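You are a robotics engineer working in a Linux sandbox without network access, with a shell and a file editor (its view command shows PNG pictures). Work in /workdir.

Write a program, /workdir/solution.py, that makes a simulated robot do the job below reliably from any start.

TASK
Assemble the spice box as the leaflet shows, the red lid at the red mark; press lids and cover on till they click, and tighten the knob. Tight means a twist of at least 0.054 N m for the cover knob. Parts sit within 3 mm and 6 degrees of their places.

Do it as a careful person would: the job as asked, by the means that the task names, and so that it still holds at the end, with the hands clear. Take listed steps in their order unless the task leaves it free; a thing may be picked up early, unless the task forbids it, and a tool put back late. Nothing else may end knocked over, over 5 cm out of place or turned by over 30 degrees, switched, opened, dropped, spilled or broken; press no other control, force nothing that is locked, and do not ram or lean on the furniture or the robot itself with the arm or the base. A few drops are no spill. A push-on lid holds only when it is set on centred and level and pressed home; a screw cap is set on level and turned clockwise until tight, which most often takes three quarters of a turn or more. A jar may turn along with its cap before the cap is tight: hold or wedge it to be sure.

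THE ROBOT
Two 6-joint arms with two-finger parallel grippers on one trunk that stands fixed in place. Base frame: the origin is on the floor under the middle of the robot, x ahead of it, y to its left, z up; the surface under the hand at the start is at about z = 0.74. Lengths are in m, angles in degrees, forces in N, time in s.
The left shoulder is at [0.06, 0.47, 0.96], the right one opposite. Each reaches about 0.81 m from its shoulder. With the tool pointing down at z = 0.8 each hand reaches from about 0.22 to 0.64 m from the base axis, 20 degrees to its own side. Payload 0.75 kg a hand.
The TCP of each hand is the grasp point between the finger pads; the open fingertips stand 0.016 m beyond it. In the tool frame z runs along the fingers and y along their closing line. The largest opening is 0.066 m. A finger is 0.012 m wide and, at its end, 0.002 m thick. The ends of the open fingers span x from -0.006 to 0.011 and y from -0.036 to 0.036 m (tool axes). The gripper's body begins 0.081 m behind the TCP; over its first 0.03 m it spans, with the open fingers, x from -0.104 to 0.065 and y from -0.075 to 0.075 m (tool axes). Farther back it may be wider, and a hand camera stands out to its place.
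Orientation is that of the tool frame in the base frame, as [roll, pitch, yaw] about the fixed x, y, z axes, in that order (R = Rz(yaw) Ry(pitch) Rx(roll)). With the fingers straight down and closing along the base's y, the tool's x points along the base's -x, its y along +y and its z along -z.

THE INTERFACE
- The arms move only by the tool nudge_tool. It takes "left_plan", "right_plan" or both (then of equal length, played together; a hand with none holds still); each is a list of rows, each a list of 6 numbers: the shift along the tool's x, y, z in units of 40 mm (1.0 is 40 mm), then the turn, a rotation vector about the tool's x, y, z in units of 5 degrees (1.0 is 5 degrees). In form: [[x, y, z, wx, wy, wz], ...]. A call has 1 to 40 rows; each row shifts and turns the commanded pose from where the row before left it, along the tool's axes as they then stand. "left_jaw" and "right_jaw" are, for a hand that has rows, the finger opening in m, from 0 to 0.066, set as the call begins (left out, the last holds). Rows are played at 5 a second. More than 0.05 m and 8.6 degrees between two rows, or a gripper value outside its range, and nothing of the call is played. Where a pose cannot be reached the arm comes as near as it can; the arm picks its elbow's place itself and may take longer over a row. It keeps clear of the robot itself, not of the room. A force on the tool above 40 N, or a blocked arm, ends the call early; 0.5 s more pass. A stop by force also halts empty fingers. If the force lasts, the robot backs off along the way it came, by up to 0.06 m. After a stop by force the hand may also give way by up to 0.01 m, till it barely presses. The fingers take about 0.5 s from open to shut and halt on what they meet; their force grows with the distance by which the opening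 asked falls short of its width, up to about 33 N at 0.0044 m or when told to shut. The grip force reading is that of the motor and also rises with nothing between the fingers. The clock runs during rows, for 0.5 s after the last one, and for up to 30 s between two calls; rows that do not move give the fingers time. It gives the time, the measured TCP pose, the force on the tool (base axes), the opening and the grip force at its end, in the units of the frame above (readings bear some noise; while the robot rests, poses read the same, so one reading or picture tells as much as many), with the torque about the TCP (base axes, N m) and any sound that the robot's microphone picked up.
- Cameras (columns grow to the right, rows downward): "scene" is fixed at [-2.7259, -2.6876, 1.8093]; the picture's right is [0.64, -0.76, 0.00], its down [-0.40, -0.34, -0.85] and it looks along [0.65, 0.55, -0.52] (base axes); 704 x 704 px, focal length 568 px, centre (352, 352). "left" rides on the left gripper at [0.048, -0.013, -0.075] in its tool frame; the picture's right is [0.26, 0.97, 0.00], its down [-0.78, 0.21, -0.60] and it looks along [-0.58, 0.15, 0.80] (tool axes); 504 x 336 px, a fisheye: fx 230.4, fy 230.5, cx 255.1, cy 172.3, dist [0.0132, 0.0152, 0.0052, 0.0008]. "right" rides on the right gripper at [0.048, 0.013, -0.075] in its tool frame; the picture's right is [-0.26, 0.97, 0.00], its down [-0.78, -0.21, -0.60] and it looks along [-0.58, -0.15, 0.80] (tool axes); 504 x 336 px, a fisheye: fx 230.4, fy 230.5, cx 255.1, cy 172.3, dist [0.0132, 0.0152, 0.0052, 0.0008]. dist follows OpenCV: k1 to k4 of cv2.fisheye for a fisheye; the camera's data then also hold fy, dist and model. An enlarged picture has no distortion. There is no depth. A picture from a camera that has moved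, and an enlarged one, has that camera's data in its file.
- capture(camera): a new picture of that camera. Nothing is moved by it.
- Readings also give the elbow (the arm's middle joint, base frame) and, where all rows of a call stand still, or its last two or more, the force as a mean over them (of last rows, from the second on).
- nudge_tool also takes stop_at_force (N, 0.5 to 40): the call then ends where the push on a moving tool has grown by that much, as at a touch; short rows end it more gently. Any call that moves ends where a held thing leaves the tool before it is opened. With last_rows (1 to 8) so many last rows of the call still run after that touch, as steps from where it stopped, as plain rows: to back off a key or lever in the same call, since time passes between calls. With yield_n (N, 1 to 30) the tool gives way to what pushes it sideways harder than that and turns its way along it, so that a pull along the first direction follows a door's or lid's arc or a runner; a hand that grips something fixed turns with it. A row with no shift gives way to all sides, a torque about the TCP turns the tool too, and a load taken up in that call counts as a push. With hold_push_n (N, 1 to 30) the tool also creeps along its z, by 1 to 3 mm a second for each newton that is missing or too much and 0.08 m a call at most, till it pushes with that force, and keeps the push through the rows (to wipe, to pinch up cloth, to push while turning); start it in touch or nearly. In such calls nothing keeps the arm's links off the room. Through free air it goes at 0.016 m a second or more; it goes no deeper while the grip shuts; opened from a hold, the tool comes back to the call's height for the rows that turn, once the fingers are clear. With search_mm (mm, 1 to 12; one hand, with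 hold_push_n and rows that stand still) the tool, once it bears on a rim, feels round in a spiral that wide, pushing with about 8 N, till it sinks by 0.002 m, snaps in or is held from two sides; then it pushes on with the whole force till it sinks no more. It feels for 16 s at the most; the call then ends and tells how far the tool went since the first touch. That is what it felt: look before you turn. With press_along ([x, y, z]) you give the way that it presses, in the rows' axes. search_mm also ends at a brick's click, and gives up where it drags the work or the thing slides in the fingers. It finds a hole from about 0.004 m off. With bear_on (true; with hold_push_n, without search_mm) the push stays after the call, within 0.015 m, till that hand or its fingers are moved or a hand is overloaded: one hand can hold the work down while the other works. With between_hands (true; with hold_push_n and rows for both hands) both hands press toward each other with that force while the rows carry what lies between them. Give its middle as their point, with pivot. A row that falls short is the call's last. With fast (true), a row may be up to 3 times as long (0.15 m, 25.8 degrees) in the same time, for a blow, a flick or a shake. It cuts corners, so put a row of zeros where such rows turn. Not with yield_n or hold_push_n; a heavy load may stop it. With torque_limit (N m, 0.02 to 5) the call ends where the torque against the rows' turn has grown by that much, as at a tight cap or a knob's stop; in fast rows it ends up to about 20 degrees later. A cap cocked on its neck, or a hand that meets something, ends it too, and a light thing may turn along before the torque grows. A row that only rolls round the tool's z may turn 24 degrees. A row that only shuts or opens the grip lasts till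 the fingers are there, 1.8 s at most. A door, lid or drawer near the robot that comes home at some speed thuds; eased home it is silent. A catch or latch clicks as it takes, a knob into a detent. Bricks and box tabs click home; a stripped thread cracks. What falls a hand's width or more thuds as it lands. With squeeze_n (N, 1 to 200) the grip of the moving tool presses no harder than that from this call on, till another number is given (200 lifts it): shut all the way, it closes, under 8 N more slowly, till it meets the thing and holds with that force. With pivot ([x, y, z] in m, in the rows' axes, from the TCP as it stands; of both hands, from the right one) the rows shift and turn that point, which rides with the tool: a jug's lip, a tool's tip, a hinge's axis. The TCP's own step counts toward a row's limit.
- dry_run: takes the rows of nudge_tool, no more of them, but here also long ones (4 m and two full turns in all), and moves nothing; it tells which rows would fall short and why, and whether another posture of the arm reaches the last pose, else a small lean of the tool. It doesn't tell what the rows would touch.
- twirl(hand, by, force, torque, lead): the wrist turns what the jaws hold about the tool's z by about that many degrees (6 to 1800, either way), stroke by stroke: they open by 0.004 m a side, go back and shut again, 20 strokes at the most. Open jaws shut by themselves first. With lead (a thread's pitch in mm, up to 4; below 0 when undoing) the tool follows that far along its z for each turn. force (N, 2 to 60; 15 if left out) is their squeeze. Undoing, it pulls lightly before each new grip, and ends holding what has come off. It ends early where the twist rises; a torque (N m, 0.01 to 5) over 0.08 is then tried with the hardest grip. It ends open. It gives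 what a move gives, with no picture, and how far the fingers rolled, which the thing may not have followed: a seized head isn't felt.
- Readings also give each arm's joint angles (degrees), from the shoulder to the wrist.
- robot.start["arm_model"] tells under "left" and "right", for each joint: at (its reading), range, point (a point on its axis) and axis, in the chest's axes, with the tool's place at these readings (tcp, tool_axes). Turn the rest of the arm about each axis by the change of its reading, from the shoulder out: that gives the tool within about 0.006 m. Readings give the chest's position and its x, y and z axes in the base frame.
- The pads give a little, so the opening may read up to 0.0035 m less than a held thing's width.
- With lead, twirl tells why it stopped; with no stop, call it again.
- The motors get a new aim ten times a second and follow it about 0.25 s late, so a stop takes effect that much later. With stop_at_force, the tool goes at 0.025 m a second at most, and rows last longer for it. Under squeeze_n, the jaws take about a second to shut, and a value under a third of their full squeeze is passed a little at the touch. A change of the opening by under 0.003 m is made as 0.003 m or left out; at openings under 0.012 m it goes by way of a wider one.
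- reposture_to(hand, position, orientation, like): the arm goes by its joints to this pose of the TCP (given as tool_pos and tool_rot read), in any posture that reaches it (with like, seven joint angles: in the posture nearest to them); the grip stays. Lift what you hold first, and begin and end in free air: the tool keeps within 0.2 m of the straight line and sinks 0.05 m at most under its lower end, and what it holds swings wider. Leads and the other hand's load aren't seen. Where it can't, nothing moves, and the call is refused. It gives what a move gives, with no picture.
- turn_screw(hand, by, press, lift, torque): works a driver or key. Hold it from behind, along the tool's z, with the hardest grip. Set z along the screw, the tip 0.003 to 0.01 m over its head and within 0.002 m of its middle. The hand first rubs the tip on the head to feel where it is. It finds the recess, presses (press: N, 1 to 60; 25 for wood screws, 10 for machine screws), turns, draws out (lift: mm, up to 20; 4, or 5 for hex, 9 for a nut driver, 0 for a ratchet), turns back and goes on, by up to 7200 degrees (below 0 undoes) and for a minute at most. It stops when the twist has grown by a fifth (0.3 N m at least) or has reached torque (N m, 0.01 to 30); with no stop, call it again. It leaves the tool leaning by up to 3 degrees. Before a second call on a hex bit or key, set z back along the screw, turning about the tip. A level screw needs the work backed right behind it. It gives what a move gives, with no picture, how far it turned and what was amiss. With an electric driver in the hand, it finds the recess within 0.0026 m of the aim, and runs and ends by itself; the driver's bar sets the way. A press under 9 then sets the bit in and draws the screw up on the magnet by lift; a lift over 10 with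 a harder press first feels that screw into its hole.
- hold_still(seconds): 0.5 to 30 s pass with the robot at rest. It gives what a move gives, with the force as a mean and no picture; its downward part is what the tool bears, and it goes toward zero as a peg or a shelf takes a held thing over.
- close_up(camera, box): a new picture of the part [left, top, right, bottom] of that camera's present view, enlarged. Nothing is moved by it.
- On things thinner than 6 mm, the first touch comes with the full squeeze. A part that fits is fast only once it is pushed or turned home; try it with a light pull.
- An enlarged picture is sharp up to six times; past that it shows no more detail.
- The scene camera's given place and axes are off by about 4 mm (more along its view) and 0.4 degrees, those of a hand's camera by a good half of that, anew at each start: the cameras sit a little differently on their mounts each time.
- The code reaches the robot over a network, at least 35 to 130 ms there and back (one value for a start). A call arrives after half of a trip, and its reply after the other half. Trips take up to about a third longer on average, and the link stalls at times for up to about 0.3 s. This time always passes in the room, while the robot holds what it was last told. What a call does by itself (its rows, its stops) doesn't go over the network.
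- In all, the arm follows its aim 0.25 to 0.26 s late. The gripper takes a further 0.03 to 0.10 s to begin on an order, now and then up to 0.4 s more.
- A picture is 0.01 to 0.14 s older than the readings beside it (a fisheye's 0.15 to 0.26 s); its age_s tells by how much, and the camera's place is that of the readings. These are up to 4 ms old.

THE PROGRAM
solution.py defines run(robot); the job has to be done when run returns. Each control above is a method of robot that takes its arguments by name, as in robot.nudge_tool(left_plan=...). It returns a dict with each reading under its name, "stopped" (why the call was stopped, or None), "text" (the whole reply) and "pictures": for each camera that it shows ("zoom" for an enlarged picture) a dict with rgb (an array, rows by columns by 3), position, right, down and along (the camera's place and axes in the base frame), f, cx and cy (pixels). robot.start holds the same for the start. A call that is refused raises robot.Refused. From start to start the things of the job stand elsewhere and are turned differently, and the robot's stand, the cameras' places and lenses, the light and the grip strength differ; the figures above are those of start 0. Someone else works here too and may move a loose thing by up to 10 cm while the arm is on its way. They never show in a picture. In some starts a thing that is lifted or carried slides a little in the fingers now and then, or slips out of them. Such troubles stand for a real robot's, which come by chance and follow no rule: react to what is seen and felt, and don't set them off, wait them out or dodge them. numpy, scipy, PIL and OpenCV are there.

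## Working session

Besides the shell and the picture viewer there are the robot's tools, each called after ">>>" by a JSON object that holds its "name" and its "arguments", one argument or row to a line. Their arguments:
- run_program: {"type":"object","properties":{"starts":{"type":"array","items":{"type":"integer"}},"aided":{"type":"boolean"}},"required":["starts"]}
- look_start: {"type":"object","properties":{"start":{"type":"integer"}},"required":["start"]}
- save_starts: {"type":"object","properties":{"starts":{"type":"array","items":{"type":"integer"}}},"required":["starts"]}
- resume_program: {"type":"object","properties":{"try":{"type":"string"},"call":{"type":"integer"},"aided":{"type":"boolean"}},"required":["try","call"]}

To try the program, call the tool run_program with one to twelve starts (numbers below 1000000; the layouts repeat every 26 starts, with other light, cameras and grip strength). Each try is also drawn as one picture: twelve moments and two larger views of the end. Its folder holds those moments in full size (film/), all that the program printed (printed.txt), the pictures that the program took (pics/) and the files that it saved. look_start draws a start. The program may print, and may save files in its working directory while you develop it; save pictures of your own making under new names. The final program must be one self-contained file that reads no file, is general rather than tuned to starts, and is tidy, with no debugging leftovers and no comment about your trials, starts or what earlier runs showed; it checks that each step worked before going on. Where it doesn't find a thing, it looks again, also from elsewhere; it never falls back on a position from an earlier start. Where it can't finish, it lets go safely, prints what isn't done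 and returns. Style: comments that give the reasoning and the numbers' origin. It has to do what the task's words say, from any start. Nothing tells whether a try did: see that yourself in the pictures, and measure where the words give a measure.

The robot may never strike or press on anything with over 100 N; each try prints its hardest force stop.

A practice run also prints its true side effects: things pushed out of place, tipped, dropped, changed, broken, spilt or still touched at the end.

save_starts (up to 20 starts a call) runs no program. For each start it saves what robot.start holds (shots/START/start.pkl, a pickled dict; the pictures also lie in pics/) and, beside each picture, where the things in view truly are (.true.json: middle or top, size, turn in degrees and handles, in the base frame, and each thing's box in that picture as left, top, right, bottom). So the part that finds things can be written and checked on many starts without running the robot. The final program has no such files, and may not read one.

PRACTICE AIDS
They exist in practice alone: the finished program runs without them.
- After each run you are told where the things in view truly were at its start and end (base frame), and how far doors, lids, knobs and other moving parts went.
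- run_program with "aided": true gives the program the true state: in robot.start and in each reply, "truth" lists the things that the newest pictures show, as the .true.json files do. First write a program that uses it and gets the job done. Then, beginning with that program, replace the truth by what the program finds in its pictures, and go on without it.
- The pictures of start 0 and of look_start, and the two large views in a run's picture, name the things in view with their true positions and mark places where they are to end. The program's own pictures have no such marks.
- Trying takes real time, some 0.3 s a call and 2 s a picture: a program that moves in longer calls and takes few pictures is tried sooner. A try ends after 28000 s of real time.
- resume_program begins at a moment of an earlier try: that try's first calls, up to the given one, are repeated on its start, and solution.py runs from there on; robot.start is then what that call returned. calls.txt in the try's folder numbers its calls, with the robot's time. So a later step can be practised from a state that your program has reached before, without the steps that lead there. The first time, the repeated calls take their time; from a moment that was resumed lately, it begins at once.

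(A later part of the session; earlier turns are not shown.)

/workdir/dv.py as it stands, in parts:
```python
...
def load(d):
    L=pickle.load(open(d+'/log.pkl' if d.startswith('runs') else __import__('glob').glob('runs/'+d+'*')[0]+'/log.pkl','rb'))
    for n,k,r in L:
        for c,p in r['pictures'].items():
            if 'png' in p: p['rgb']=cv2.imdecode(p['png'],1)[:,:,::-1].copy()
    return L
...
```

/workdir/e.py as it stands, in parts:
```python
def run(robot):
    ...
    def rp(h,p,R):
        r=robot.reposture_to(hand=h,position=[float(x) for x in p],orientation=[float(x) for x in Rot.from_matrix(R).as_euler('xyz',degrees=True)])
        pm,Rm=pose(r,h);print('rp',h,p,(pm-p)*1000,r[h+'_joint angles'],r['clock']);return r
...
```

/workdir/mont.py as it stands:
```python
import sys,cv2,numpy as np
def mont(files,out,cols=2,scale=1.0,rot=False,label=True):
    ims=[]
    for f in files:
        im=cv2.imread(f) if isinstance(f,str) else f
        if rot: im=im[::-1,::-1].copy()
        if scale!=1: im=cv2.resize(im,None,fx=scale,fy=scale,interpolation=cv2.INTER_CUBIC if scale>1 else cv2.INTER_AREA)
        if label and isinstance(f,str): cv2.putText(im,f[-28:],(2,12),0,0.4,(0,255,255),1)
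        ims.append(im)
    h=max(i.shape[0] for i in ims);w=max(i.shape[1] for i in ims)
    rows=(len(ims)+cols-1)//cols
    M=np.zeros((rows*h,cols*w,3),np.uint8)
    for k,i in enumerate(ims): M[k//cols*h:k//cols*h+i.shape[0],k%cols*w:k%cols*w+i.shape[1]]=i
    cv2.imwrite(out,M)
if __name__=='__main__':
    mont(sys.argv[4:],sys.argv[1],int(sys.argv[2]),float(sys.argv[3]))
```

View /workdir/v/a.png

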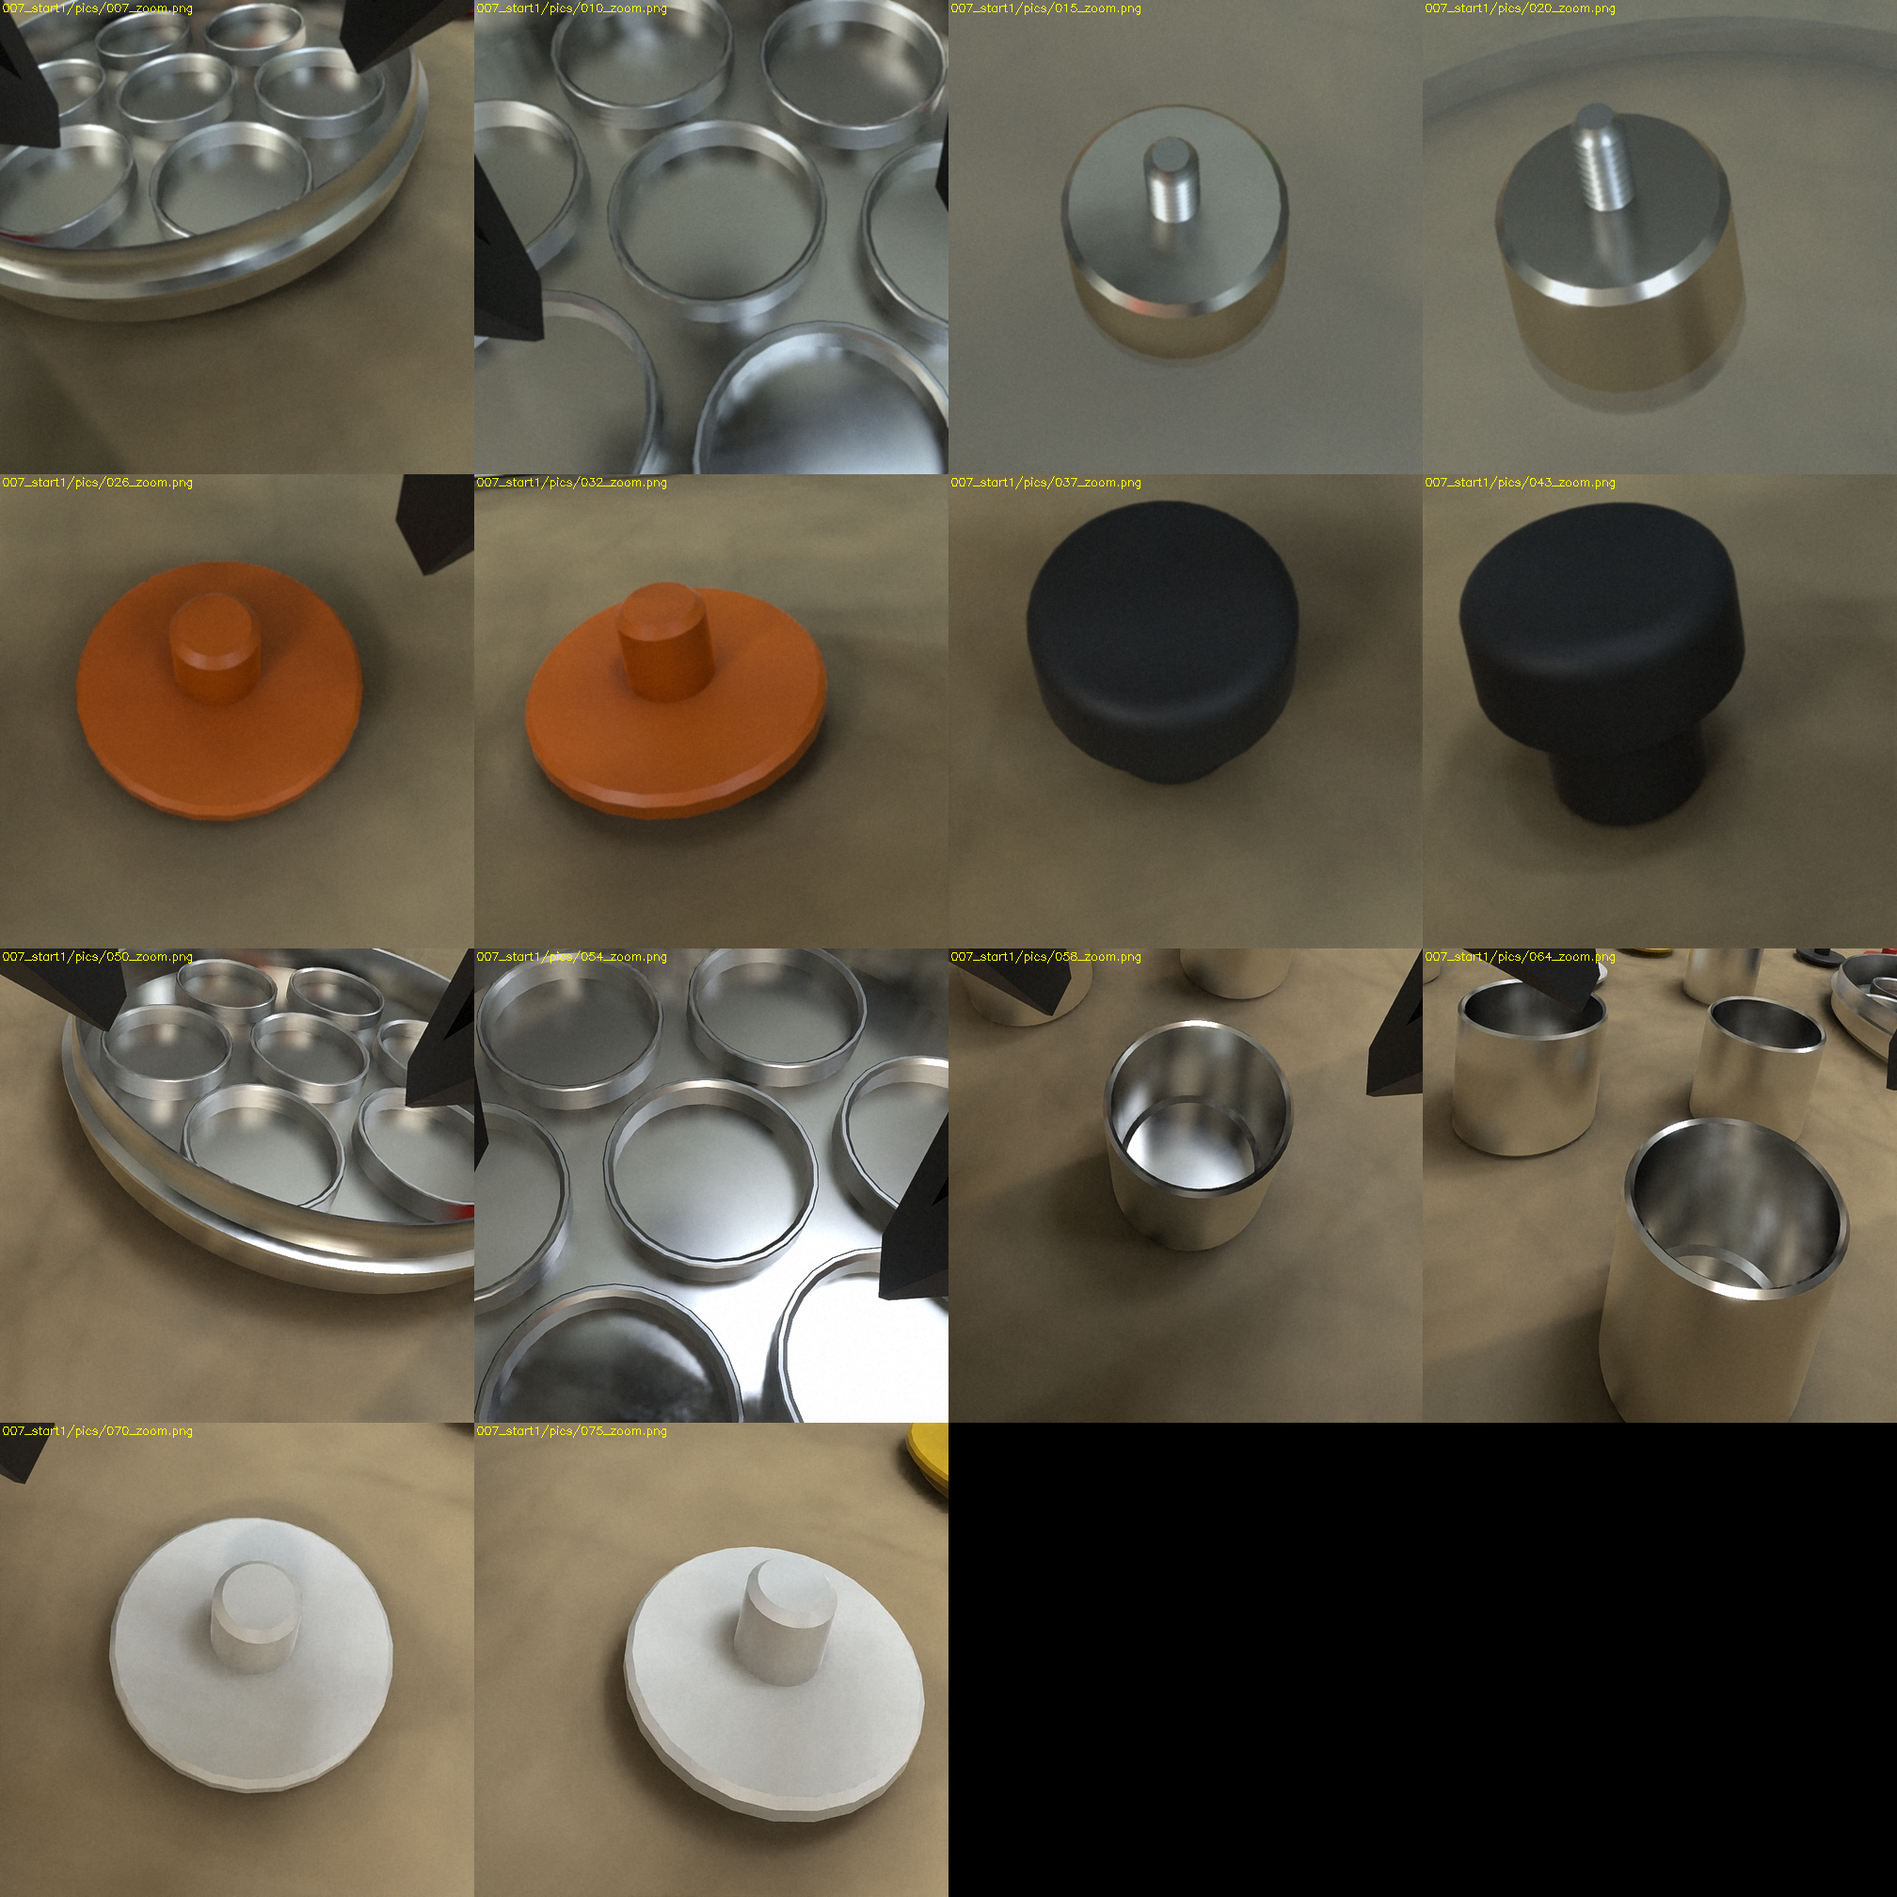

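```bash
cd /workdir; cat > vis0.py <<'E'
import numpy as np, cv2
from scipy.spatial.transform import Rotation as Rot
from scipy.ndimage import gaussian_filter1d

def unit(v): return v / (np.linalg.norm(v, axis=-1, keepdims=True) + 1e-12)
def rotvec(v): return Rot.from_rotvec(v).as_matrix()

class View:
    def __init__(s, pic):
        s.pic = pic; s.rgb = pic['rgb']
        s.R = Rot.from_matrix(np.array([pic['right'], pic['down'], pic['along']]).T).as_matrix()
        s.t = np.array(pic['position'], float)
        s.img = cv2.GaussianBlur(np.sqrt(s.rgb.astype(np.float32) + 6) * 16, (0, 0), 0.7)
        s.h, s.w = s.rgb.shape[:2]
        s.mask = np.ones((s.h, s.w), bool)
    def project(s, X):
        p = s.pic
        if 'dist' in p:
            r = np.hypot(X[..., 0], X[..., 1]) + 1e-12; t = np.arctan2(r, X[..., 2]); k = p['dist']; t2 = t * t
            d = t * (1 + t2 * (k[0] + t2 * (k[1] + t2 * (k[2] + t2 * k[3])))) / r
        else: d = 1 / np.maximum(X[..., 2], 1e-4)
        return np.stack([p['cx'] - .5 + p['f'] * d * X[..., 0], p['cy'] - .5 + p.get('fy', p['f']) * d * X[..., 1]], -1)
    def sees(s, uv, m=2):
        i = np.round(uv).astype(int)
        ok = (i[..., 0] >= m) & (i[..., 0] < s.w - m) & (i[..., 1] >= m) & (i[..., 1] < s.h - m)
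        return ok & s.mask[np.clip(i[..., 1], 0, s.h - 1), np.clip(i[..., 0], 0, s.w - 1)]
    def sample(s, uv, img=None):
        return cv2.remap(s.img if img is None else img, uv.astype(np.float32), None, cv2.INTER_LINEAR, borderMode=cv2.BORDER_REPLICATE)

def hidden(X, eye, prof):
    """X, eye in the solid's frame."""
    D = eye - X; D = unit(D); X = X + D * 0.0004
    far = np.linalg.norm(eye - X, axis=1)
    out = np.zeros(len(X), bool)
    a0 = D[:, 0] ** 2 + D[:, 1] ** 2; b0 = X[:, 0] * D[:, 0] + X[:, 1] * D[:, 1]; c0 = X[:, 0] ** 2 + X[:, 1] ** 2
    near = np.nonzero(c0 - np.minimum(b0, 0) ** 2 / (a0 + 1e-12) < prof[:, 0].max() ** 2)[0]
    a0, b0, c0, z, dz, far = a0[near], b0[near], c0[near], X[near, 2], D[near, 2], far[near]
    hit = np.zeros(len(near), bool)
    for (r1, z1), (r2, z2) in zip(prof[:-1], prof[1:]):
        if abs(z2 - z1) < 1e-5:
            t = (z1 - z) / (dz + 1e-12); rr = a0 * t * t + 2 * b0 * t + c0
            hit |= (t > 0) & (t < far) & ((rr - r1 * r1) * (rr - r2 * r2) < 0)
        else:
            k = (r2 - r1) / (z2 - z1); e = r1 + k * (z - z1); f = k * dz
            a = a0 - f * f + 1e-12; b = b0 - e * f; disc = b * b - a * (c0 - e * e); rt = np.sqrt(np.maximum(disc, 0))
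            for t in ((-b - rt) / a, (-b + rt) / a):
                zz = z + t * dz
                hit |= (disc > 1e-8) & (t > 0) & (t < far) & ((zz - z1) * (zz - z2) < 0)
    out[near] = hit
    return out

def outline(prof, eye, step):
    P, T, I = [], [], []
    for k, (r, z) in enumerate(prof):
        if r > 0:
            n = max(12, int(2 * np.pi * r / step)); a = (np.arange(n) + .37 * k) * 2 * np.pi / n
            P.append(np.c_[r * np.cos(a), r * np.sin(a), np.full(n, z)]); T.append(np.c_[-np.sin(a), np.cos(a), np.zeros(n)]); I.append(np.full(n, k))
    d = np.hypot(*eye[:2]); b = np.arctan2(eye[1], eye[0])
    for k, ((r1, z1), (r2, z2)) in enumerate(zip(prof[:-1], prof[1:])):
        if abs(r1 - r2) < 3e-4 and z2 - z1 > 0.004 and d > 1.05 * r1:
            n = max(2, int((z2 - z1) / step)); z = z1 + (np.arange(n) + .5) / n * (z2 - z1)
            for a in (b - np.arccos(r1 / d), b + np.arccos(r1 / d)):
                P.append(np.c_[np.full(n, r1 * np.cos(a)), np.full(n, r1 * np.sin(a)), z]); T.append(np.tile([0, 0, 1.], (n, 1))); I.append(np.full(n, 100 + k))
    return np.vstack(P), np.vstack(T), np.concatenate(I)

def edges(view, model, R, t, others=(), px=5):
    """model: list of (profile, offset); R,t: model to camera."""
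    eye = -R.T @ t
    P, T, I = [], [], []
    for j, (prof, off) in enumerate(model):
        p, tt, i = outline(prof, eye - off, px * np.linalg.norm(eye - off) / view.pic['f'])
        P.append(p + off); T.append(tt); I.append(i + 1000 * j)
    P, T, I = np.vstack(P), np.vstack(T), np.concatenate(I)
    X = P @ R.T + t
    ok = view.sees(view.project(X)) & (X[:, 2] > 0.01)
    P, T, I, X = P[ok], T[ok], I[ok], X[ok]
    for m, Rm, tm in [(model, R, t), *others]:
        for prof, off in m:
            ok = ~hidden((X - tm) @ Rm - off, -Rm.T @ tm - off, prof)
            P, T, I, X = P[ok], T[ok], I[ok], X[ok]
    return P, T, I

def profiles(view, X, T, reach, e0=3.0):
    uv = view.project(X); tan = unit(view.project(X + 1e-4 * T) - uv); nor = np.c_[-tan[:, 1], tan[:, 0]]
    s = np.arange(-int(2 * reach) - 2, int(2 * reach) + 3) * 0.5
    at = uv[:, None] + s[None, :, None] * nor[:, None]
    v = sum(view.sample(at + k * tan[:, None]) for k in (-1.5, 0, 1.5)) / 3
    g = np.sqrt(((v[:, 2:] - v[:, :-2]) ** 2).mean(-1)); s = s[1:-1]
    peak = np.zeros_like(g); l, c, r = g[:, :-2], g[:, 1:-1], g[:, 2:]
    ok = (c > l) & (c >= r) & view.sees(at[:, 2:-2], 0)
    i, j = np.nonzero(ok); d = 0.5 * (l[i, j] - r[i, j]) / (l[i, j] - 2 * c[i, j] + r[i, j] - 1e-9)
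    w = c[i, j] ** 2 / (c[i, j] ** 2 + e0 ** 2)
    np.add.at(peak, (i, j + 1), w * (1 - abs(d))); np.add.at(peak, (i, j + 1 + np.sign(d).astype(int)), w * abs(d))
    return uv, nor, s, peak

def jac(view, X, nor, c):
    uv = view.project(X)
    G = np.stack([((view.project(X + 1e-5 * e) - uv) * nor).sum(1) / 1e-5 for e in np.eye(3)], 1)
    return np.c_[G, np.cross(X - c, G)]

def solve(J, s, peak, mu, C, sig0, starts, rng, neff=150., fine=0.7):
    """maximise sum log(eps + edge nearness) + prior; x: correction."""
    N = len(J); k = min(1., neff / N); Ci = np.linalg.inv(C)
    x = np.vstack([np.zeros(len(mu)), mu + rng.standard_normal((starts - 1, len(mu))) @ np.linalg.cholesky(C).T])
    sig = max(sig0, fine); rows = np.arange(N)[None]
    while True:
        ker = lambda a: gaussian_filter1d(a, 2 * sig, axis=1, mode='constant') * (2 * sig * 2.507)
        A = ker(peak); M = ker(peak * s) / (A + 1e-6); eps = 0.15 + 0.5 * A.mean(1, keepdims=True)
        W = A / (A + eps); L = np.log1p(A / eps)
        for it in range(5):
            d = x @ J.T; u = np.clip((d - s[0]) * 2, 0, len(s) - 1.001); i = u.astype(int); f = u - i
            look = lambda Z: Z[rows, i] * (1 - f) + Z[rows, i + 1] * f
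            w = look(W) * k / sig ** 2
            H = np.einsum('kn,ni,nj->kij', w, J, J, optimize=True) + Ci
            x = x + 1.5 * np.linalg.solve(H, ((w * (look(M) - d)) @ J + (mu - x) @ Ci)[..., None])[..., 0]
        score = k * look(L).sum(1) - 0.5 * np.einsum('ki,ij,kj->k', x - mu, Ci, x - mu)
        o = np.argsort(-score)
        if sig <= fine: b = o[0]; return x[b], np.linalg.inv(H[b]), look(np.minimum(A, 1))[b], score[b]
        x = x[o[:max(4, len(o) // 2)]]; sig = max(fine, sig / 1.6)

def fit(view, model, R, t, C, others=(), pivot=np.zeros(3), starts=24, px=5, rounds=3):
    rng = np.random.default_rng(0); R0, c0 = R, R @ pivot + t; c = c0.copy()
    for rd in range(rounds):
        P, T, I = edges(view, model, R, c - R @ pivot, others, px)
        if len(P) < 20: return R, c - R @ pivot, 0., C
        X = (P - pivot) @ R.T + c; T = T @ R.T
        uv = view.project(X); tan = unit(view.project(X + 1e-4 * T) - uv)
        J = jac(view, X, np.c_[-tan[:, 1], tan[:, 0]], c)
        spread = np.sqrt(np.mean(np.einsum('ni,ij,nj->n', J, C, J)))
        mu = np.r_[c0 - c, Rot.from_matrix(R0 @ R.T).as_rotvec()]
        if rd == 0:
            uv, nor, s, peak = profiles(view, X, T, min(70, 4 + 3 * spread))
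            x, Cp, hit, sc = solve(J, s, peak, mu, C, max(1.2, spread / 3), starts, rng)
        else:
            uv, nor, s, peak = profiles(view, X, T, 8)
            x, Cp, hit, sc = solve(J, s, peak, mu, C, 1.5 if rd == 1 else .7, 1, rng)
        c = c + x[:3]; R = rotvec(x[3:]) @ R
    return R, c - R @ pivot, hit.mean(), Cp

def mm(*p): return np.array(p, float) / 1000
def cov(Rc, pos, ang):
    """diagonal in the base frame; Rc: camera to base."""
    B = np.kron(np.eye(2), Rc.T)
    return B @ np.diag(np.r_[np.broadcast_to(pos, 3) / 1000, np.radians(np.broadcast_to(ang, 3))] ** 2) @ B.T
def overlay(view, items, s=2):
    im = cv2.resize(view.rgb[:, :, ::-1], None, fx=s, fy=s, interpolation=cv2.INTER_CUBIC)
    for k, (m, R, t) in enumerate(items):
        P, T, I = edges(view, m, R, t, [x for j, x in enumerate(items) if j != k], 6)
        for u in view.project(P @ R.T + t):
            cv2.circle(im, (int(((u[0] + .5) * s - .5) * 16), int(((u[1] + .5) * s - .5) * 16)), 9, [(0, 255, 0), (255, 0, 255), (0, 255, 255)][k % 3], -1, cv2.LINE_AA, 4)
    return im
E
cat > t3.py <<'E'
from dv import *
from vis0 import *
from mont import mont
import time
O=np.zeros(3)
TIN=mm((0,0),(105.5,0),(105.5,20),(103.5,22),(102,22),(102,32),(100,32),(100,3),(0,3))
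RING=mm((28.3,3),(28.3,12),(27.3,12),(25.3,9),(25.3,3))
def tinm(p=.063): return [(TIN,O)]+[(RING,np.array([p*(k<6)*np.cos(k*np.pi/3),p*(k<6)*np.sin(k*np.pi/3),0])) for k in range(7)]
CUP=mm((0,0),(23.5,0),(24.3,1),(24.3,44),(23.5,45),(22.3,45),(22.3,4),(20,2),(0,2))
LID=mm((0,0),(22,0),(22,6),(25,6),(25,9),(24,10),(7,10),(7,20.5),(5.5,22),(0,22))
KNOB=mm((0,0),(9,0),(9,14),(15,14),(15,24),(13,26),(0,26))
BOSS=mm((12,50),(12,64),(11,65),(2.9,65),(2.9,74),(2,75),(0,75))
if __name__=='__main__':
  L=load('007_start1');ims=[];T={}
  for n,k,r in L:
    for o in r['truth']: T[o['name']]=o
  Z=[r['pictures']['zoom'] for n,k,r in L if n=='close_up']
  names=['spice tin']*2+['clear cover']*2+['orange cup lid']*2+['cover knob']*2+['spice tin']*2+['cup']*2+['white cup lid']*2
  T['cup']=dict(centre=[.276,.264,0],yaw=0)
  out=[]
  for p,nm in zip(Z,names):
    v=View(p);o=T[nm];X=np.array([*o['centre'][:2],.74])
    m=tinm() if 'tin' in nm else [({'ver':BOSS,'lid':LID,'nob':KNOB,'cup':CUP}[nm[-3:]],O)]
    R=v.R.T@rotvec([0,0,np.radians(o['yaw']+30)]);t=v.R.T@(X-v.t);t0=time.time()
    R2,t2,h,C=fit(v,m,R,t,cov(v.R,4,2),pivot=np.array([0,0,{'ver':.065,'cup':.04}.get(nm[-3:],.01)]),starts=64)
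    print(nm,round(h,2),v.R@(t2-t)*1000,v.R@Rot.from_matrix(R2@R.T).as_rotvec(degrees=True),round(time.time()-t0,2))
    ims.append(overlay(v,[(m,R2,t2)],1));out.append((nm,p,R2,t2))
  mont(ims,'v/a.png',5,.8,True);pickle.dump(out,open('geo.pkl','wb'))
E
python3 t3.py
```

```text
spice tin 0.3 [0.1683 5.1137 0.441 ] [ 0.0574 -0.7377  1.7192] 0.27
spice tin 0.25 [2.1597 2.9732 2.0468] [-1.6571 -0.7981  0.7898] 0.31
clear cover 0.48 [-0.0517 -0.7127  6.8446] [-0.5232 -1.1678  0.0007] 0.07
clear cover 0.26 [-2.3976  3.609   3.9528] [ 1.5059 -0.3491 -0.0034] 0.07
orange cup lid 0.38 [ 4.5603  3.0466 -2.8327] [-1.1284 -0.2066  0.0013] 0.09
orange cup lid 0.31 [ 2.2099  5.1805 -1.5988] [ 0.2047 -2.371   0.0002] 0.09
cover knob 0.3 [ 5.2652  2.108  -3.2797] [-1.0055  0.6015 -0.0013] 0.08
cover knob 0.34 [ 3.5332  5.0033 -1.2662] [-0.6481  1.5224  0.002 ] 0.09
spice tin 0.27 [-7.472  -5.8175  0.299 ] [-0.2394 -0.6524 -2.4531] 0.25
spice tin 0.3 [-0.4665 -1.7039  0.0559] [ 2.7129 -1.0223 -2.7999] 0.3
cup 0.53 [ 2.6983 -2.664  -3.5118] [ 1.0223 -1.8136 -0.    ] 0.06
cup 0.27 [ -0.9432 -10.8603  -4.0422] [1.2224 1.4939 0.0001] 0.06
white cup lid 0.49 [ 2.3598 -2.9815 -4.2779] [ 1.7342 -1.4664  0.0006] 0.09
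white cup lid 0.29 [-1.1757 -9.001  -2.8946] [ 0.446  -2.391   0.0045] 0.09
```

View /workdir/v/a.png

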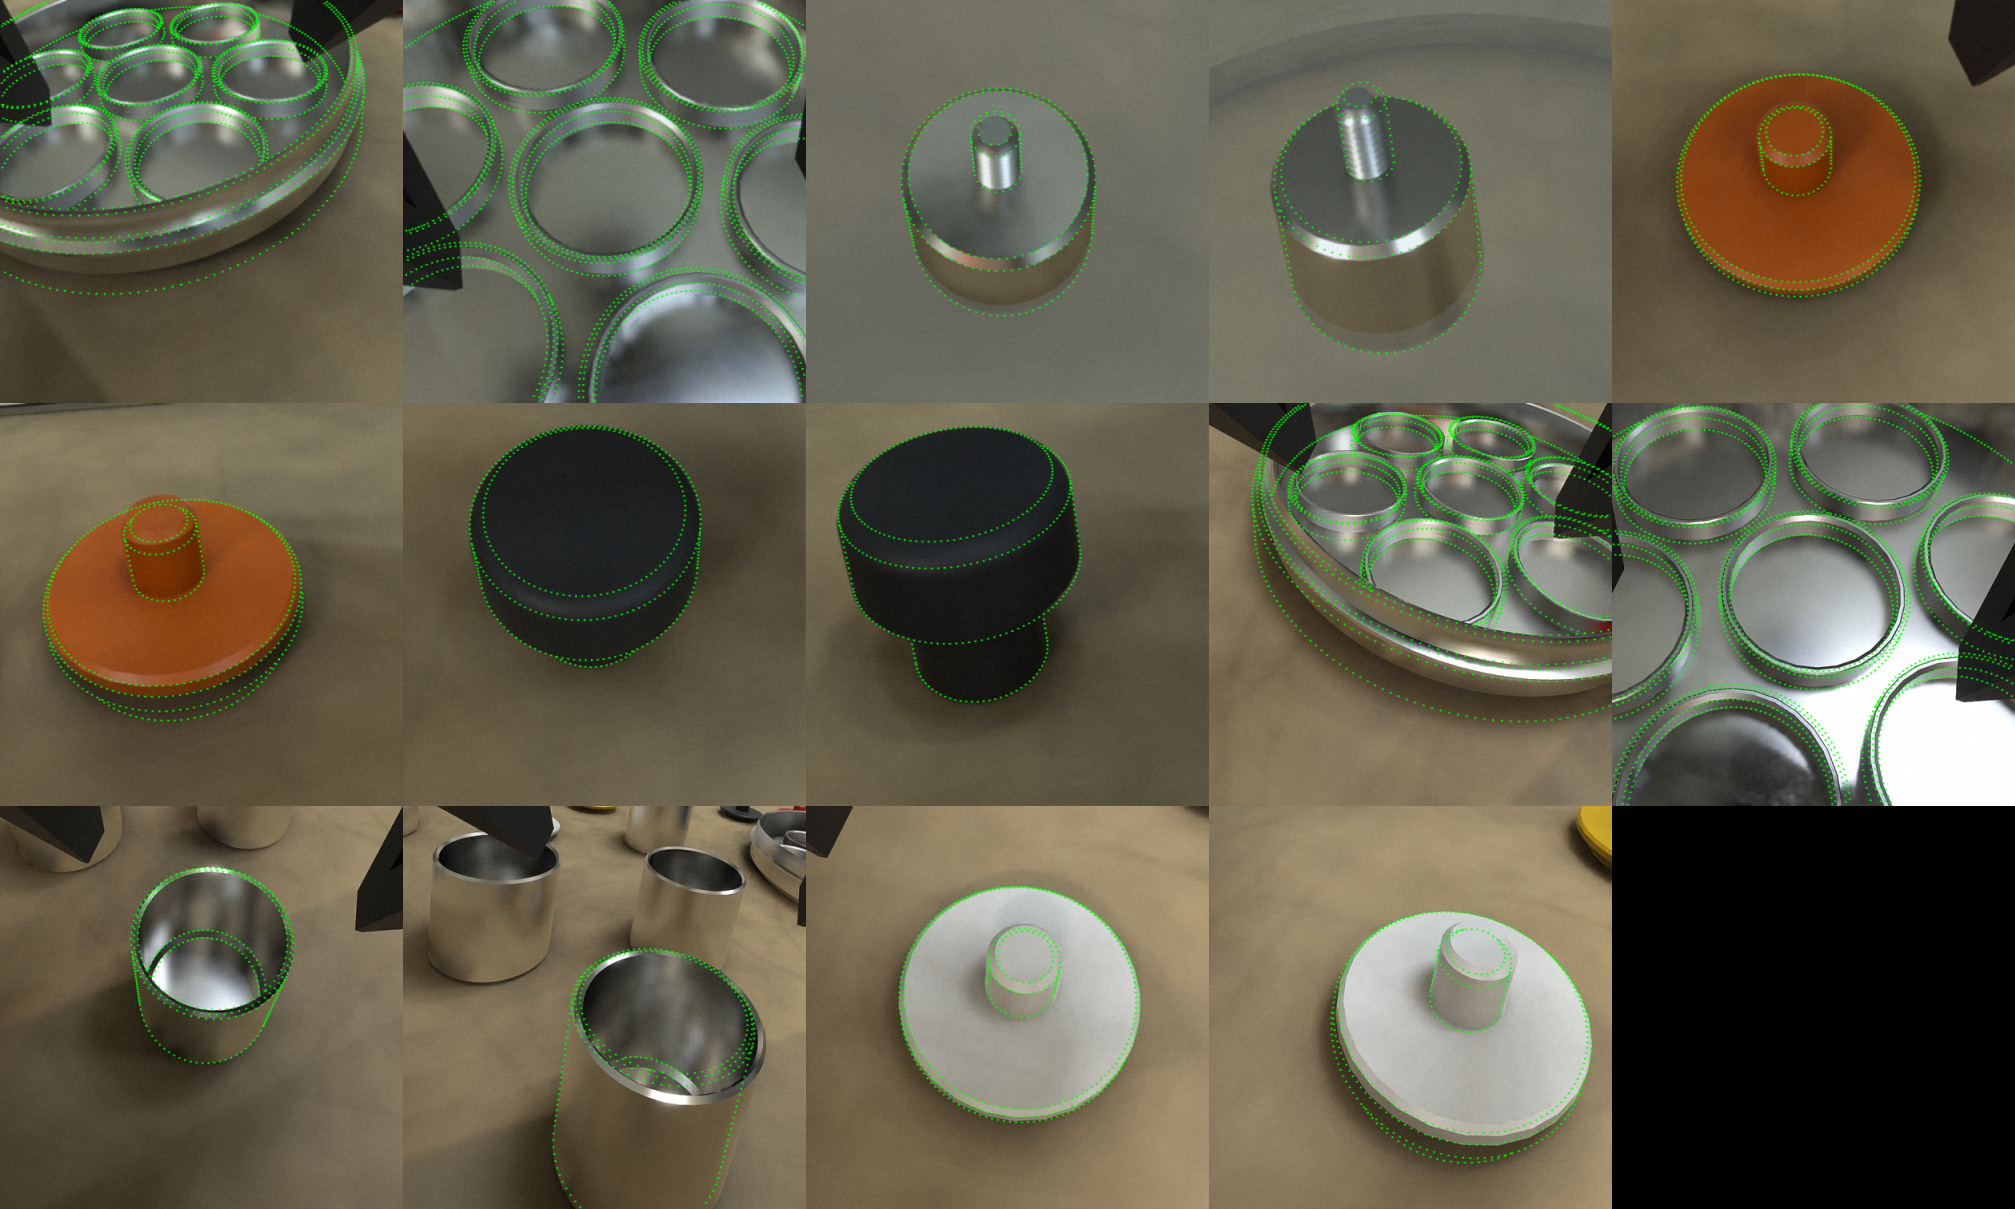

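```bash
cd /workdir; cat > tomo.py <<'E'
from dv import *
from vis0 import *
def tomo(obs,rr,zz,offs=(np.zeros(3),),n=180,e0=4,vis=None):
    S=np.zeros((len(zz),len(rr)));a=np.arange(n)*2*np.pi/n;cs=np.c_[np.cos(a),np.sin(a),0*a];tg=np.c_[-np.sin(a),np.cos(a),0*a]
    for v,R,t in obs:
        gx=cv2.Sobel(v.img,cv2.CV_32F,1,0)/8;gy=cv2.Sobel(v.img,cv2.CV_32F,0,1)/8
        # thin edges
        m=np.sqrt((gx**2+gy**2).mean(-1));ux=(gx*np.sign(gx.sum(-1,keepdims=True))).sum(-1)
        lap=np.maximum(m-cv2.GaussianBlur(m,(0,0),2),0);w=(lap**2/(lap**2+1.0)).astype(np.float32)*v.mask
        for off in offs:
            for iz,z in enumerate(zz):
                P=(rr[:,None,None]*cs+[0,0,z])/1000+off;X=P@R.T+t;uv=v.project(X);tn=unit(v.project(X+1e-4*tg@R.T)-uv)
                GX=v.sample(uv,gx);GY=v.sample(uv,gy);gn=((GX*-tn[...,1:]+GY*tn[...,:1])**2).sum(-1);gt=((GX*tn[...,:1]+GY*tn[...,1:])**2).sum(-1)
                S[iz]+=(v.sample(uv,w)*(gn/(gn+gt+1e-3))**6*v.sees(uv)).mean(1)
    return S
def show(S,rr,zz,prof,ppm=20):
    k=ppm*(rr[1]-rr[0]);im=cv2.applyColorMap((np.clip(S/S.max(),0,1)**1.3*255).astype(np.uint8),cv2.COLORMAP_INFERNO)
    im=cv2.resize(im,None,fx=k,fy=k,interpolation=cv2.INTER_CUBIC)[::-1].copy();H=im.shape[0]
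    f=lambda r,z:(int((r-rr[0])*ppm+k/2),int(H-(z-zz[0])*ppm-k/2))
    for r in np.arange(np.ceil(rr[0]/2)*2,rr[-1],2): cv2.putText(im,'%d'%r,(f(r,0)[0]-6,H-8),0,.35,(255,255,255));cv2.line(im,(f(r,0)[0],H-5),(f(r,0)[0],H),(255,255,255))
    for z in np.arange(np.ceil(zz[0]/2)*2,zz[-1],2): cv2.putText(im,'-%d'%z,(0,f(0,z)[1]+3),0,.35,(255,255,255))
    for a,b in zip(prof[:-1]*1000,prof[1:]*1000): cv2.line(im,f(*a),f(*b),(0,255,0),1)
    return im
E
cat > t4.py <<'E'
from tomo import *
from t3 import *
G=pickle.load(open('geo.pkl','rb'))
ob=lambda s:[(View(p),R,t) for nm,p,R,t in G if s in nm]
ims=[];A=np.arange
rr,zz=A(20,34,.2),A(-2,20,.2);ims.append(show(tomo(ob('tin'),rr,zz,[o for p,o in tinm()[1:]],90),rr,zz,RING))
rr,zz=A(94,112,.2),A(-2,38,.2);ims.append(show(tomo(ob('tin'),rr,zz),rr,zz,TIN))
rr,zz=A(2,28,.2),A(-2,26,.2);ims.append(show(tomo(ob('lid'),rr,zz),rr,zz,LID))
rr,zz=A(0.4,16,.2),A(46,78,.2);ims.append(show(tomo(ob('clear'),rr,zz),rr,zz,BOSS))
mont(ims,'v/a.png',4,1)
E
python3 t4.py
```

```text
(no output)
```

View /workdir/v/a.png

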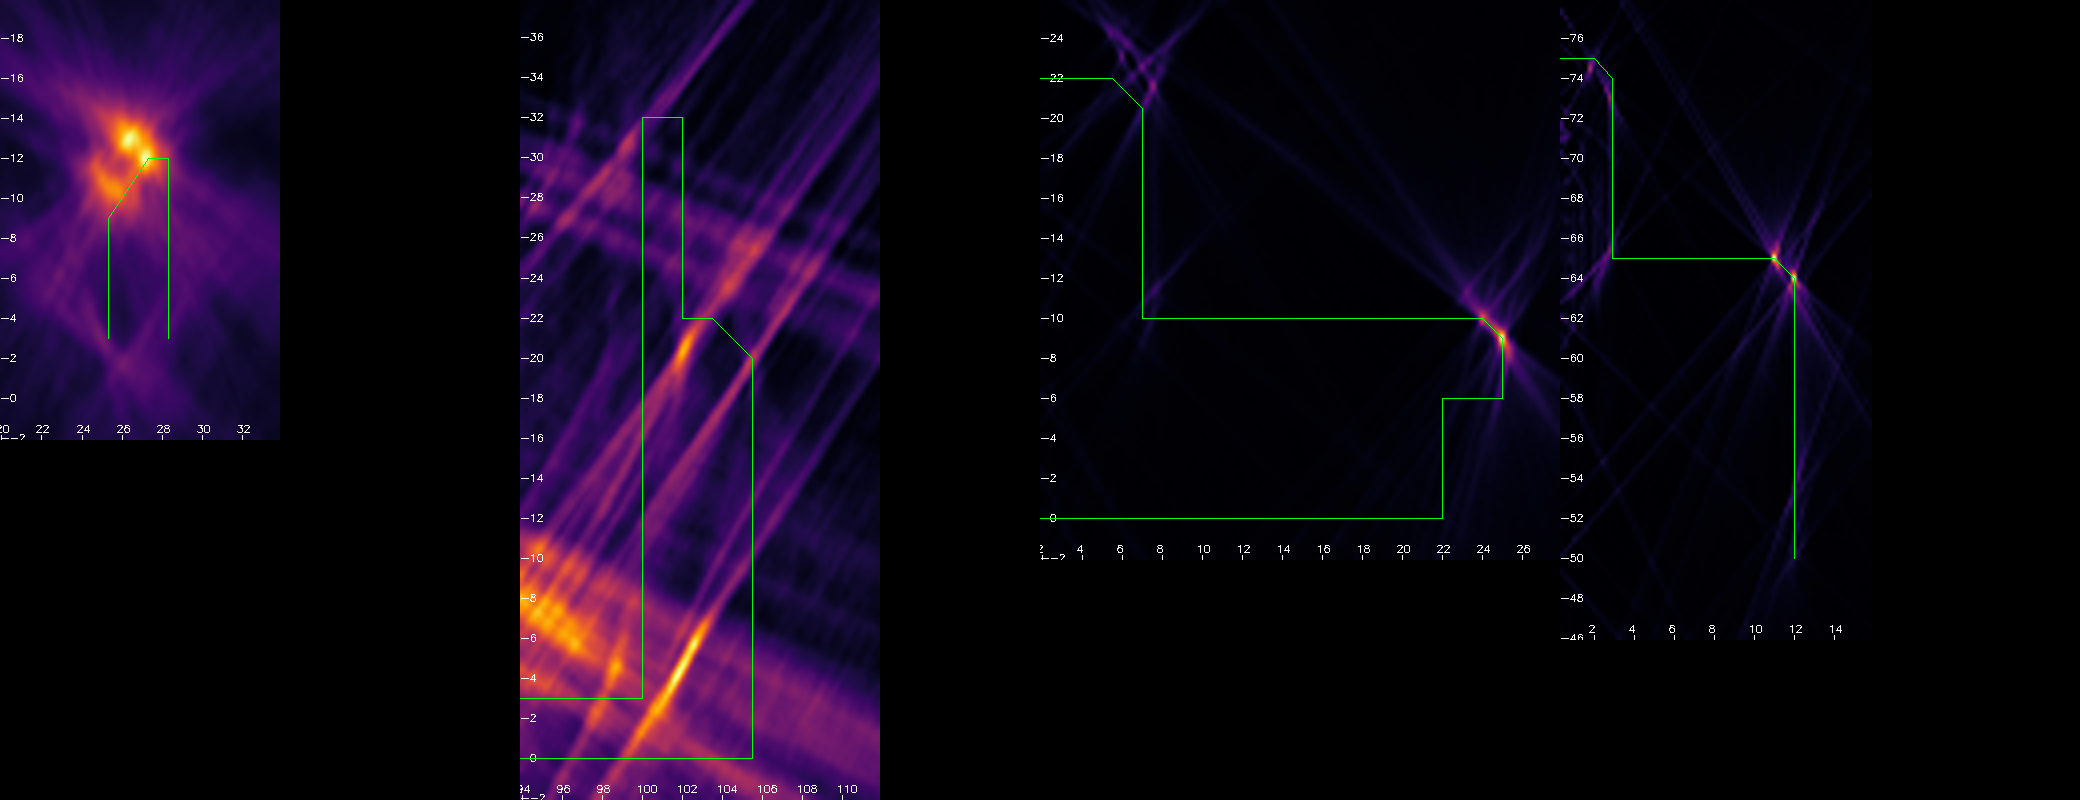

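```bash
cd /workdir; cat > arm0.py <<'E'

UP = np.array([0., 0., 1.])
DOWN = np.diag([-1., 1., -1.])
JOINTS = [0, 1, 3, 4, 5, 6]
PLAY = np.radians([0.27, 0.68, 0.38, 0.15, 0.24, 0.25])
def yawed(a): return rotvec([0, 0, a])
def angle_of(R): return Rot.from_matrix(R).as_rotvec()

class Arm:
    def __init__(s, robot, name):
        s.robot, s.name = robot, name
        m = robot.start['arm_model'][name]; chest = np.array(robot.start['chest position'])
        s.q0 = np.radians(m['at'])[JOINTS]; s.points = np.array(m['point'])[JOINTS] + chest
        s.axes = unit(np.array(m['axis'])[JOINTS]); s.tcp0 = np.array(m['tcp']) + chest
        s.R0 = Rot.from_matrix(np.array(m['tool_axes']).T).as_matrix()
        s.shoulder = s.points[1]
        s.play = PLAY.copy(); s.side = np.zeros(6)
        s.read(robot.start); s.resync()
    def fk(s, q):
        R = np.eye(3); t = np.zeros(3); A = []; P = []
        for axis, point, Ri in zip(s.axes, s.points, rotvec(s.axes * (q - s.q0)[:, None])):
            A.append(R @ axis); P.append(R @ point + t)
            t = t + R @ (point - Ri @ point); R = R @ Ri
        p = R @ s.tcp0 + t; A = np.array(A)
        return p, R @ s.R0, np.vstack([np.cross(A, p - np.array(P)).T, A.T])
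    def ik(s, p, R, q):
        for _ in range(25):
            pp, RR, J = s.fk(q); e = np.r_[p - pp, angle_of(R @ RR.T)]
            if abs(e).max() < 1e-5: return q
            d = np.linalg.solve(J.T @ J + 1e-6 * np.eye(6), J.T @ e); q = q + d / max(1, abs(d).max() / 0.3)
        raise ValueError('out of reach %s' % p)
    def read(s, r):
        s.reply = r; n = s.name
        s.p = np.array(r[n + '_tool_pos']); s.R = Rot.from_euler('xyz', r[n + '_tool_rot'], degrees=True).as_matrix()
        s.q = s.ik(s.p, s.R, np.radians(r[n + '_joint angles'])[JOINTS])
        s.width = r[n + '_gripper_width']; s.force = np.array(r.get(n + '_mean force', r[n + '_force']))
    def sag(s, q):
        J = s.fk(q)[2]
        return np.radians([0, 2.25 * J[2, 1], 1.3 * J[2, 2], 0, 1.5 * J[2, 4], 0])
    def resync(s):
        s.bias = np.zeros(6); s.aim = s.q + s.sag(s.q); s.side = np.zeros(6)
    def ori(s, p, tilt, turn=0.):
        d = p - s.shoulder
        return yawed(np.arctan2(d[1], d[0]) + np.radians(turn)) @ rotvec([0, -np.radians(tilt), 0]) @ DOWN
    def send(s, aims, **k):
        p, R, _ = s.fk(s.aim); rows = []
        for a in aims:
            pn, Rn, _ = s.fk(a)
            rows.append([float(x) for x in np.r_[R.T @ (pn - p) / 0.04, np.degrees(angle_of(R.T @ Rn)) / 5]]); p, R = pn, Rn
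        if 'jaw' in k: k[s.name + '_jaw'] = k.pop('jaw')
        r = s.robot.nudge_tool(**{s.name + '_plan': rows}, **k)
        s.aim = aims[-1]; s.read(r)
        if r['stopped'] or 'out of reach' in r['text']: s.resync()
        return r
    def follow(s, qs, **k):
        q0 = s.q; last = s.q; aims = []; side = s.side.copy()
        for q in qs:
            moves = abs(q - last) > np.radians(0.04)
            side[moves] = np.sign(q - last)[moves]; last = np.where(moves, q, last)
            aims.append(q + s.sag(q) + s.bias + s.play * side)
        r = s.send(aims, **k)
        if not r['stopped']:
            s.side = side
            lag = s.aim - s.q - s.sag(s.q) - s.play * side
            s.lag = lag
            s.bias = np.where(side != 0, lag, s.bias)
        return r
    def path(s, poses, step):
        qs = []; p0, R0, q = s.p, s.R, s.q
        def polar(p, R):
            d = p - s.shoulder; a = np.arctan2(d[1], d[0]); return np.array([a, np.hypot(d[0], d[1]), p[2]]), yawed(-a) @ R
        for p1, R1 in poses:
            (c0, L0), (c1, L1) = polar(p0, R0), polar(p1, R1); turn = angle_of(L0.T @ L1)
            n = int(max(1, np.ceil(np.linalg.norm(p1 - p0) / step), np.ceil(np.degrees(np.linalg.norm(angle_of(R0.T @ R1))) / 5)))
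            for f in np.arange(1, n + 1) / n:
                a, D, z = c0 + f * (c1 - c0)
                q = s.ik(np.array([s.shoulder[0] + D * np.cos(a), s.shoulder[1] + D * np.sin(a), z]), yawed(a) @ L0 @ rotvec(f * turn), q); qs.append(q)
            p0, R0 = p1, R1
        return qs
    def move(s, *poses, step=0.025, **k):
        qs = s.path(poses, step)
        for i in range(0, len(qs), 38): r = s.follow(qs[i:i + 38] + qs[i:i + 38][-1:], **k)
        return r
    def settle(s, p, R, tol=0.0006, tries=6):
        for i in range(tries):
            e = p - s.p; turn = np.degrees(np.linalg.norm(angle_of(R @ s.R.T)))
            if np.linalg.norm(e * [1, 1, .6]) < tol and turn < 0.8: break
            if turn > 0.8: q = s.ik(p, R, s.q)
            else: q = s.q + np.r_[np.linalg.solve(s.fk(s.q)[2][:3, :3], e), 0, 0, 0]
            s.follow([q])
        return i
    def grip(s, width, **k):
        return s.send([s.aim] * 4, jaw=width, **k)
    def look(s, box=None):
        r = s.robot.close_up(camera=s.name, box=box) if box else s.robot.capture(camera=s.name)
        s.read(r)
        return View(r['pictures']['zoom' if box else s.name])
E
cat > e.py <<'E'
np.set_printoptions(suppress=True,linewidth=150,precision=2)
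def run(robot):
    T={t['name']:t for t in robot.start['truth']}
    tin=np.array(T['spice tin']['centre'])
    A={h:Arm(robot,h) for h in ('right','left')}
    wide={h:View(robot.start['pictures'][h]) for h in A}
    def go(a,p,tilt,turn=0):
        p=np.array(p,float);R=a.ori(p,tilt,turn);a.move((p,R));e0=(a.p-p)*1000
        i=a.settle(p,R);print(a.name,p,'first',e0,'n',i,'then',(a.p-p)*1000,np.degrees(angle_of(a.R@R.T)),'bias',np.degrees(a.bias))
    def zoom(a,X,rad):
        v=a.look();c=(X-v.t)@v.R;u=v.project(c);w=min(165,230*rad/np.linalg.norm(c))
        u=np.clip(u,w,[504-w,336-w]);a.look([int(u[0]-w),int(u[1]-w),int(u[0]+w),int(u[1]+w)])
    park=lambda a:go(a,a.shoulder+[.3,0,0],0)
    for a in A.values(): park(a)
    for h,a in A.items():
        u=tin-a.shoulder;u[2]=0;u=unit(u);v=np.array([-u[1],u[0],0])
        for du,dv,z,tilt,turn in [(-.05,0,.95,0,0),(-.03,0,.92,-8,40),(-.03,0,.92,-8,-40),(-.05,0,.85,0,0),(-.04,0,.87,10,0),(-.03,0,.85,25,0),(-.01,0,.85,35,0),(-.03,0.04,.85,15,-40),(-.03,-0.04,.85,15,40)]:
            p=tin+du*u+dv*v;p[2]=z
            try: go(a,p,tilt,turn);zoom(a,tin,.11)
            except ValueError as e: print(e)
        p=tin-.05*u;p[2]=.9;go(a,p,0)
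        for w in (0,.014,.024,.03,.048,.066):
            a.grip(w);a.look();a.look([165,80,345,260])
        park(a)
    r,l=A['right'],A['left']
    go(r,[.45,-.13,.95],0,-41);
    p=np.array([.45,.08,.95]);R=yawed(np.radians(-90))@rotvec([0,-np.radians(50),0])@DOWN
    go(l,[.45,.15,.95],20);l.move((p,R));l.look()
    go(r,[.45,-.13,.95],0,49);l.look()
    go(l,[.45,.15,.95],20)
    park(l);park(r)
    # stiffness
    for a,p,tilt in((r,[.53,-.03+0*tin[1],.8],25),):
        p=np.array([.25,-.12,.95]);go(a,p,0);a.grip(0);p[2]=.78;go(a,p,0)
        for z in np.arange(.775,.69,-.005):
            q=a.ik(np.array([p[0],p[1],z]),a.ori(p,0),a.q)
            a.send([q+a.sag(q)+a.bias+a.play*np.sign(q-a.q)*[0,1,1,0,1,0]]*3)
            print('%.3f'%z,a.p*1000,a.force,np.degrees(a.aim-a.q-a.sag(a.q)-a.bias),a.fk(a.q)[2][2])
            if a.force[2]>22:break
        a.move((np.array([p[0],p[1],.9]),a.R));park(a)
E
cat vis0.py arm0.py e.py logw.py > solution.py
```

```text
(no output)
```

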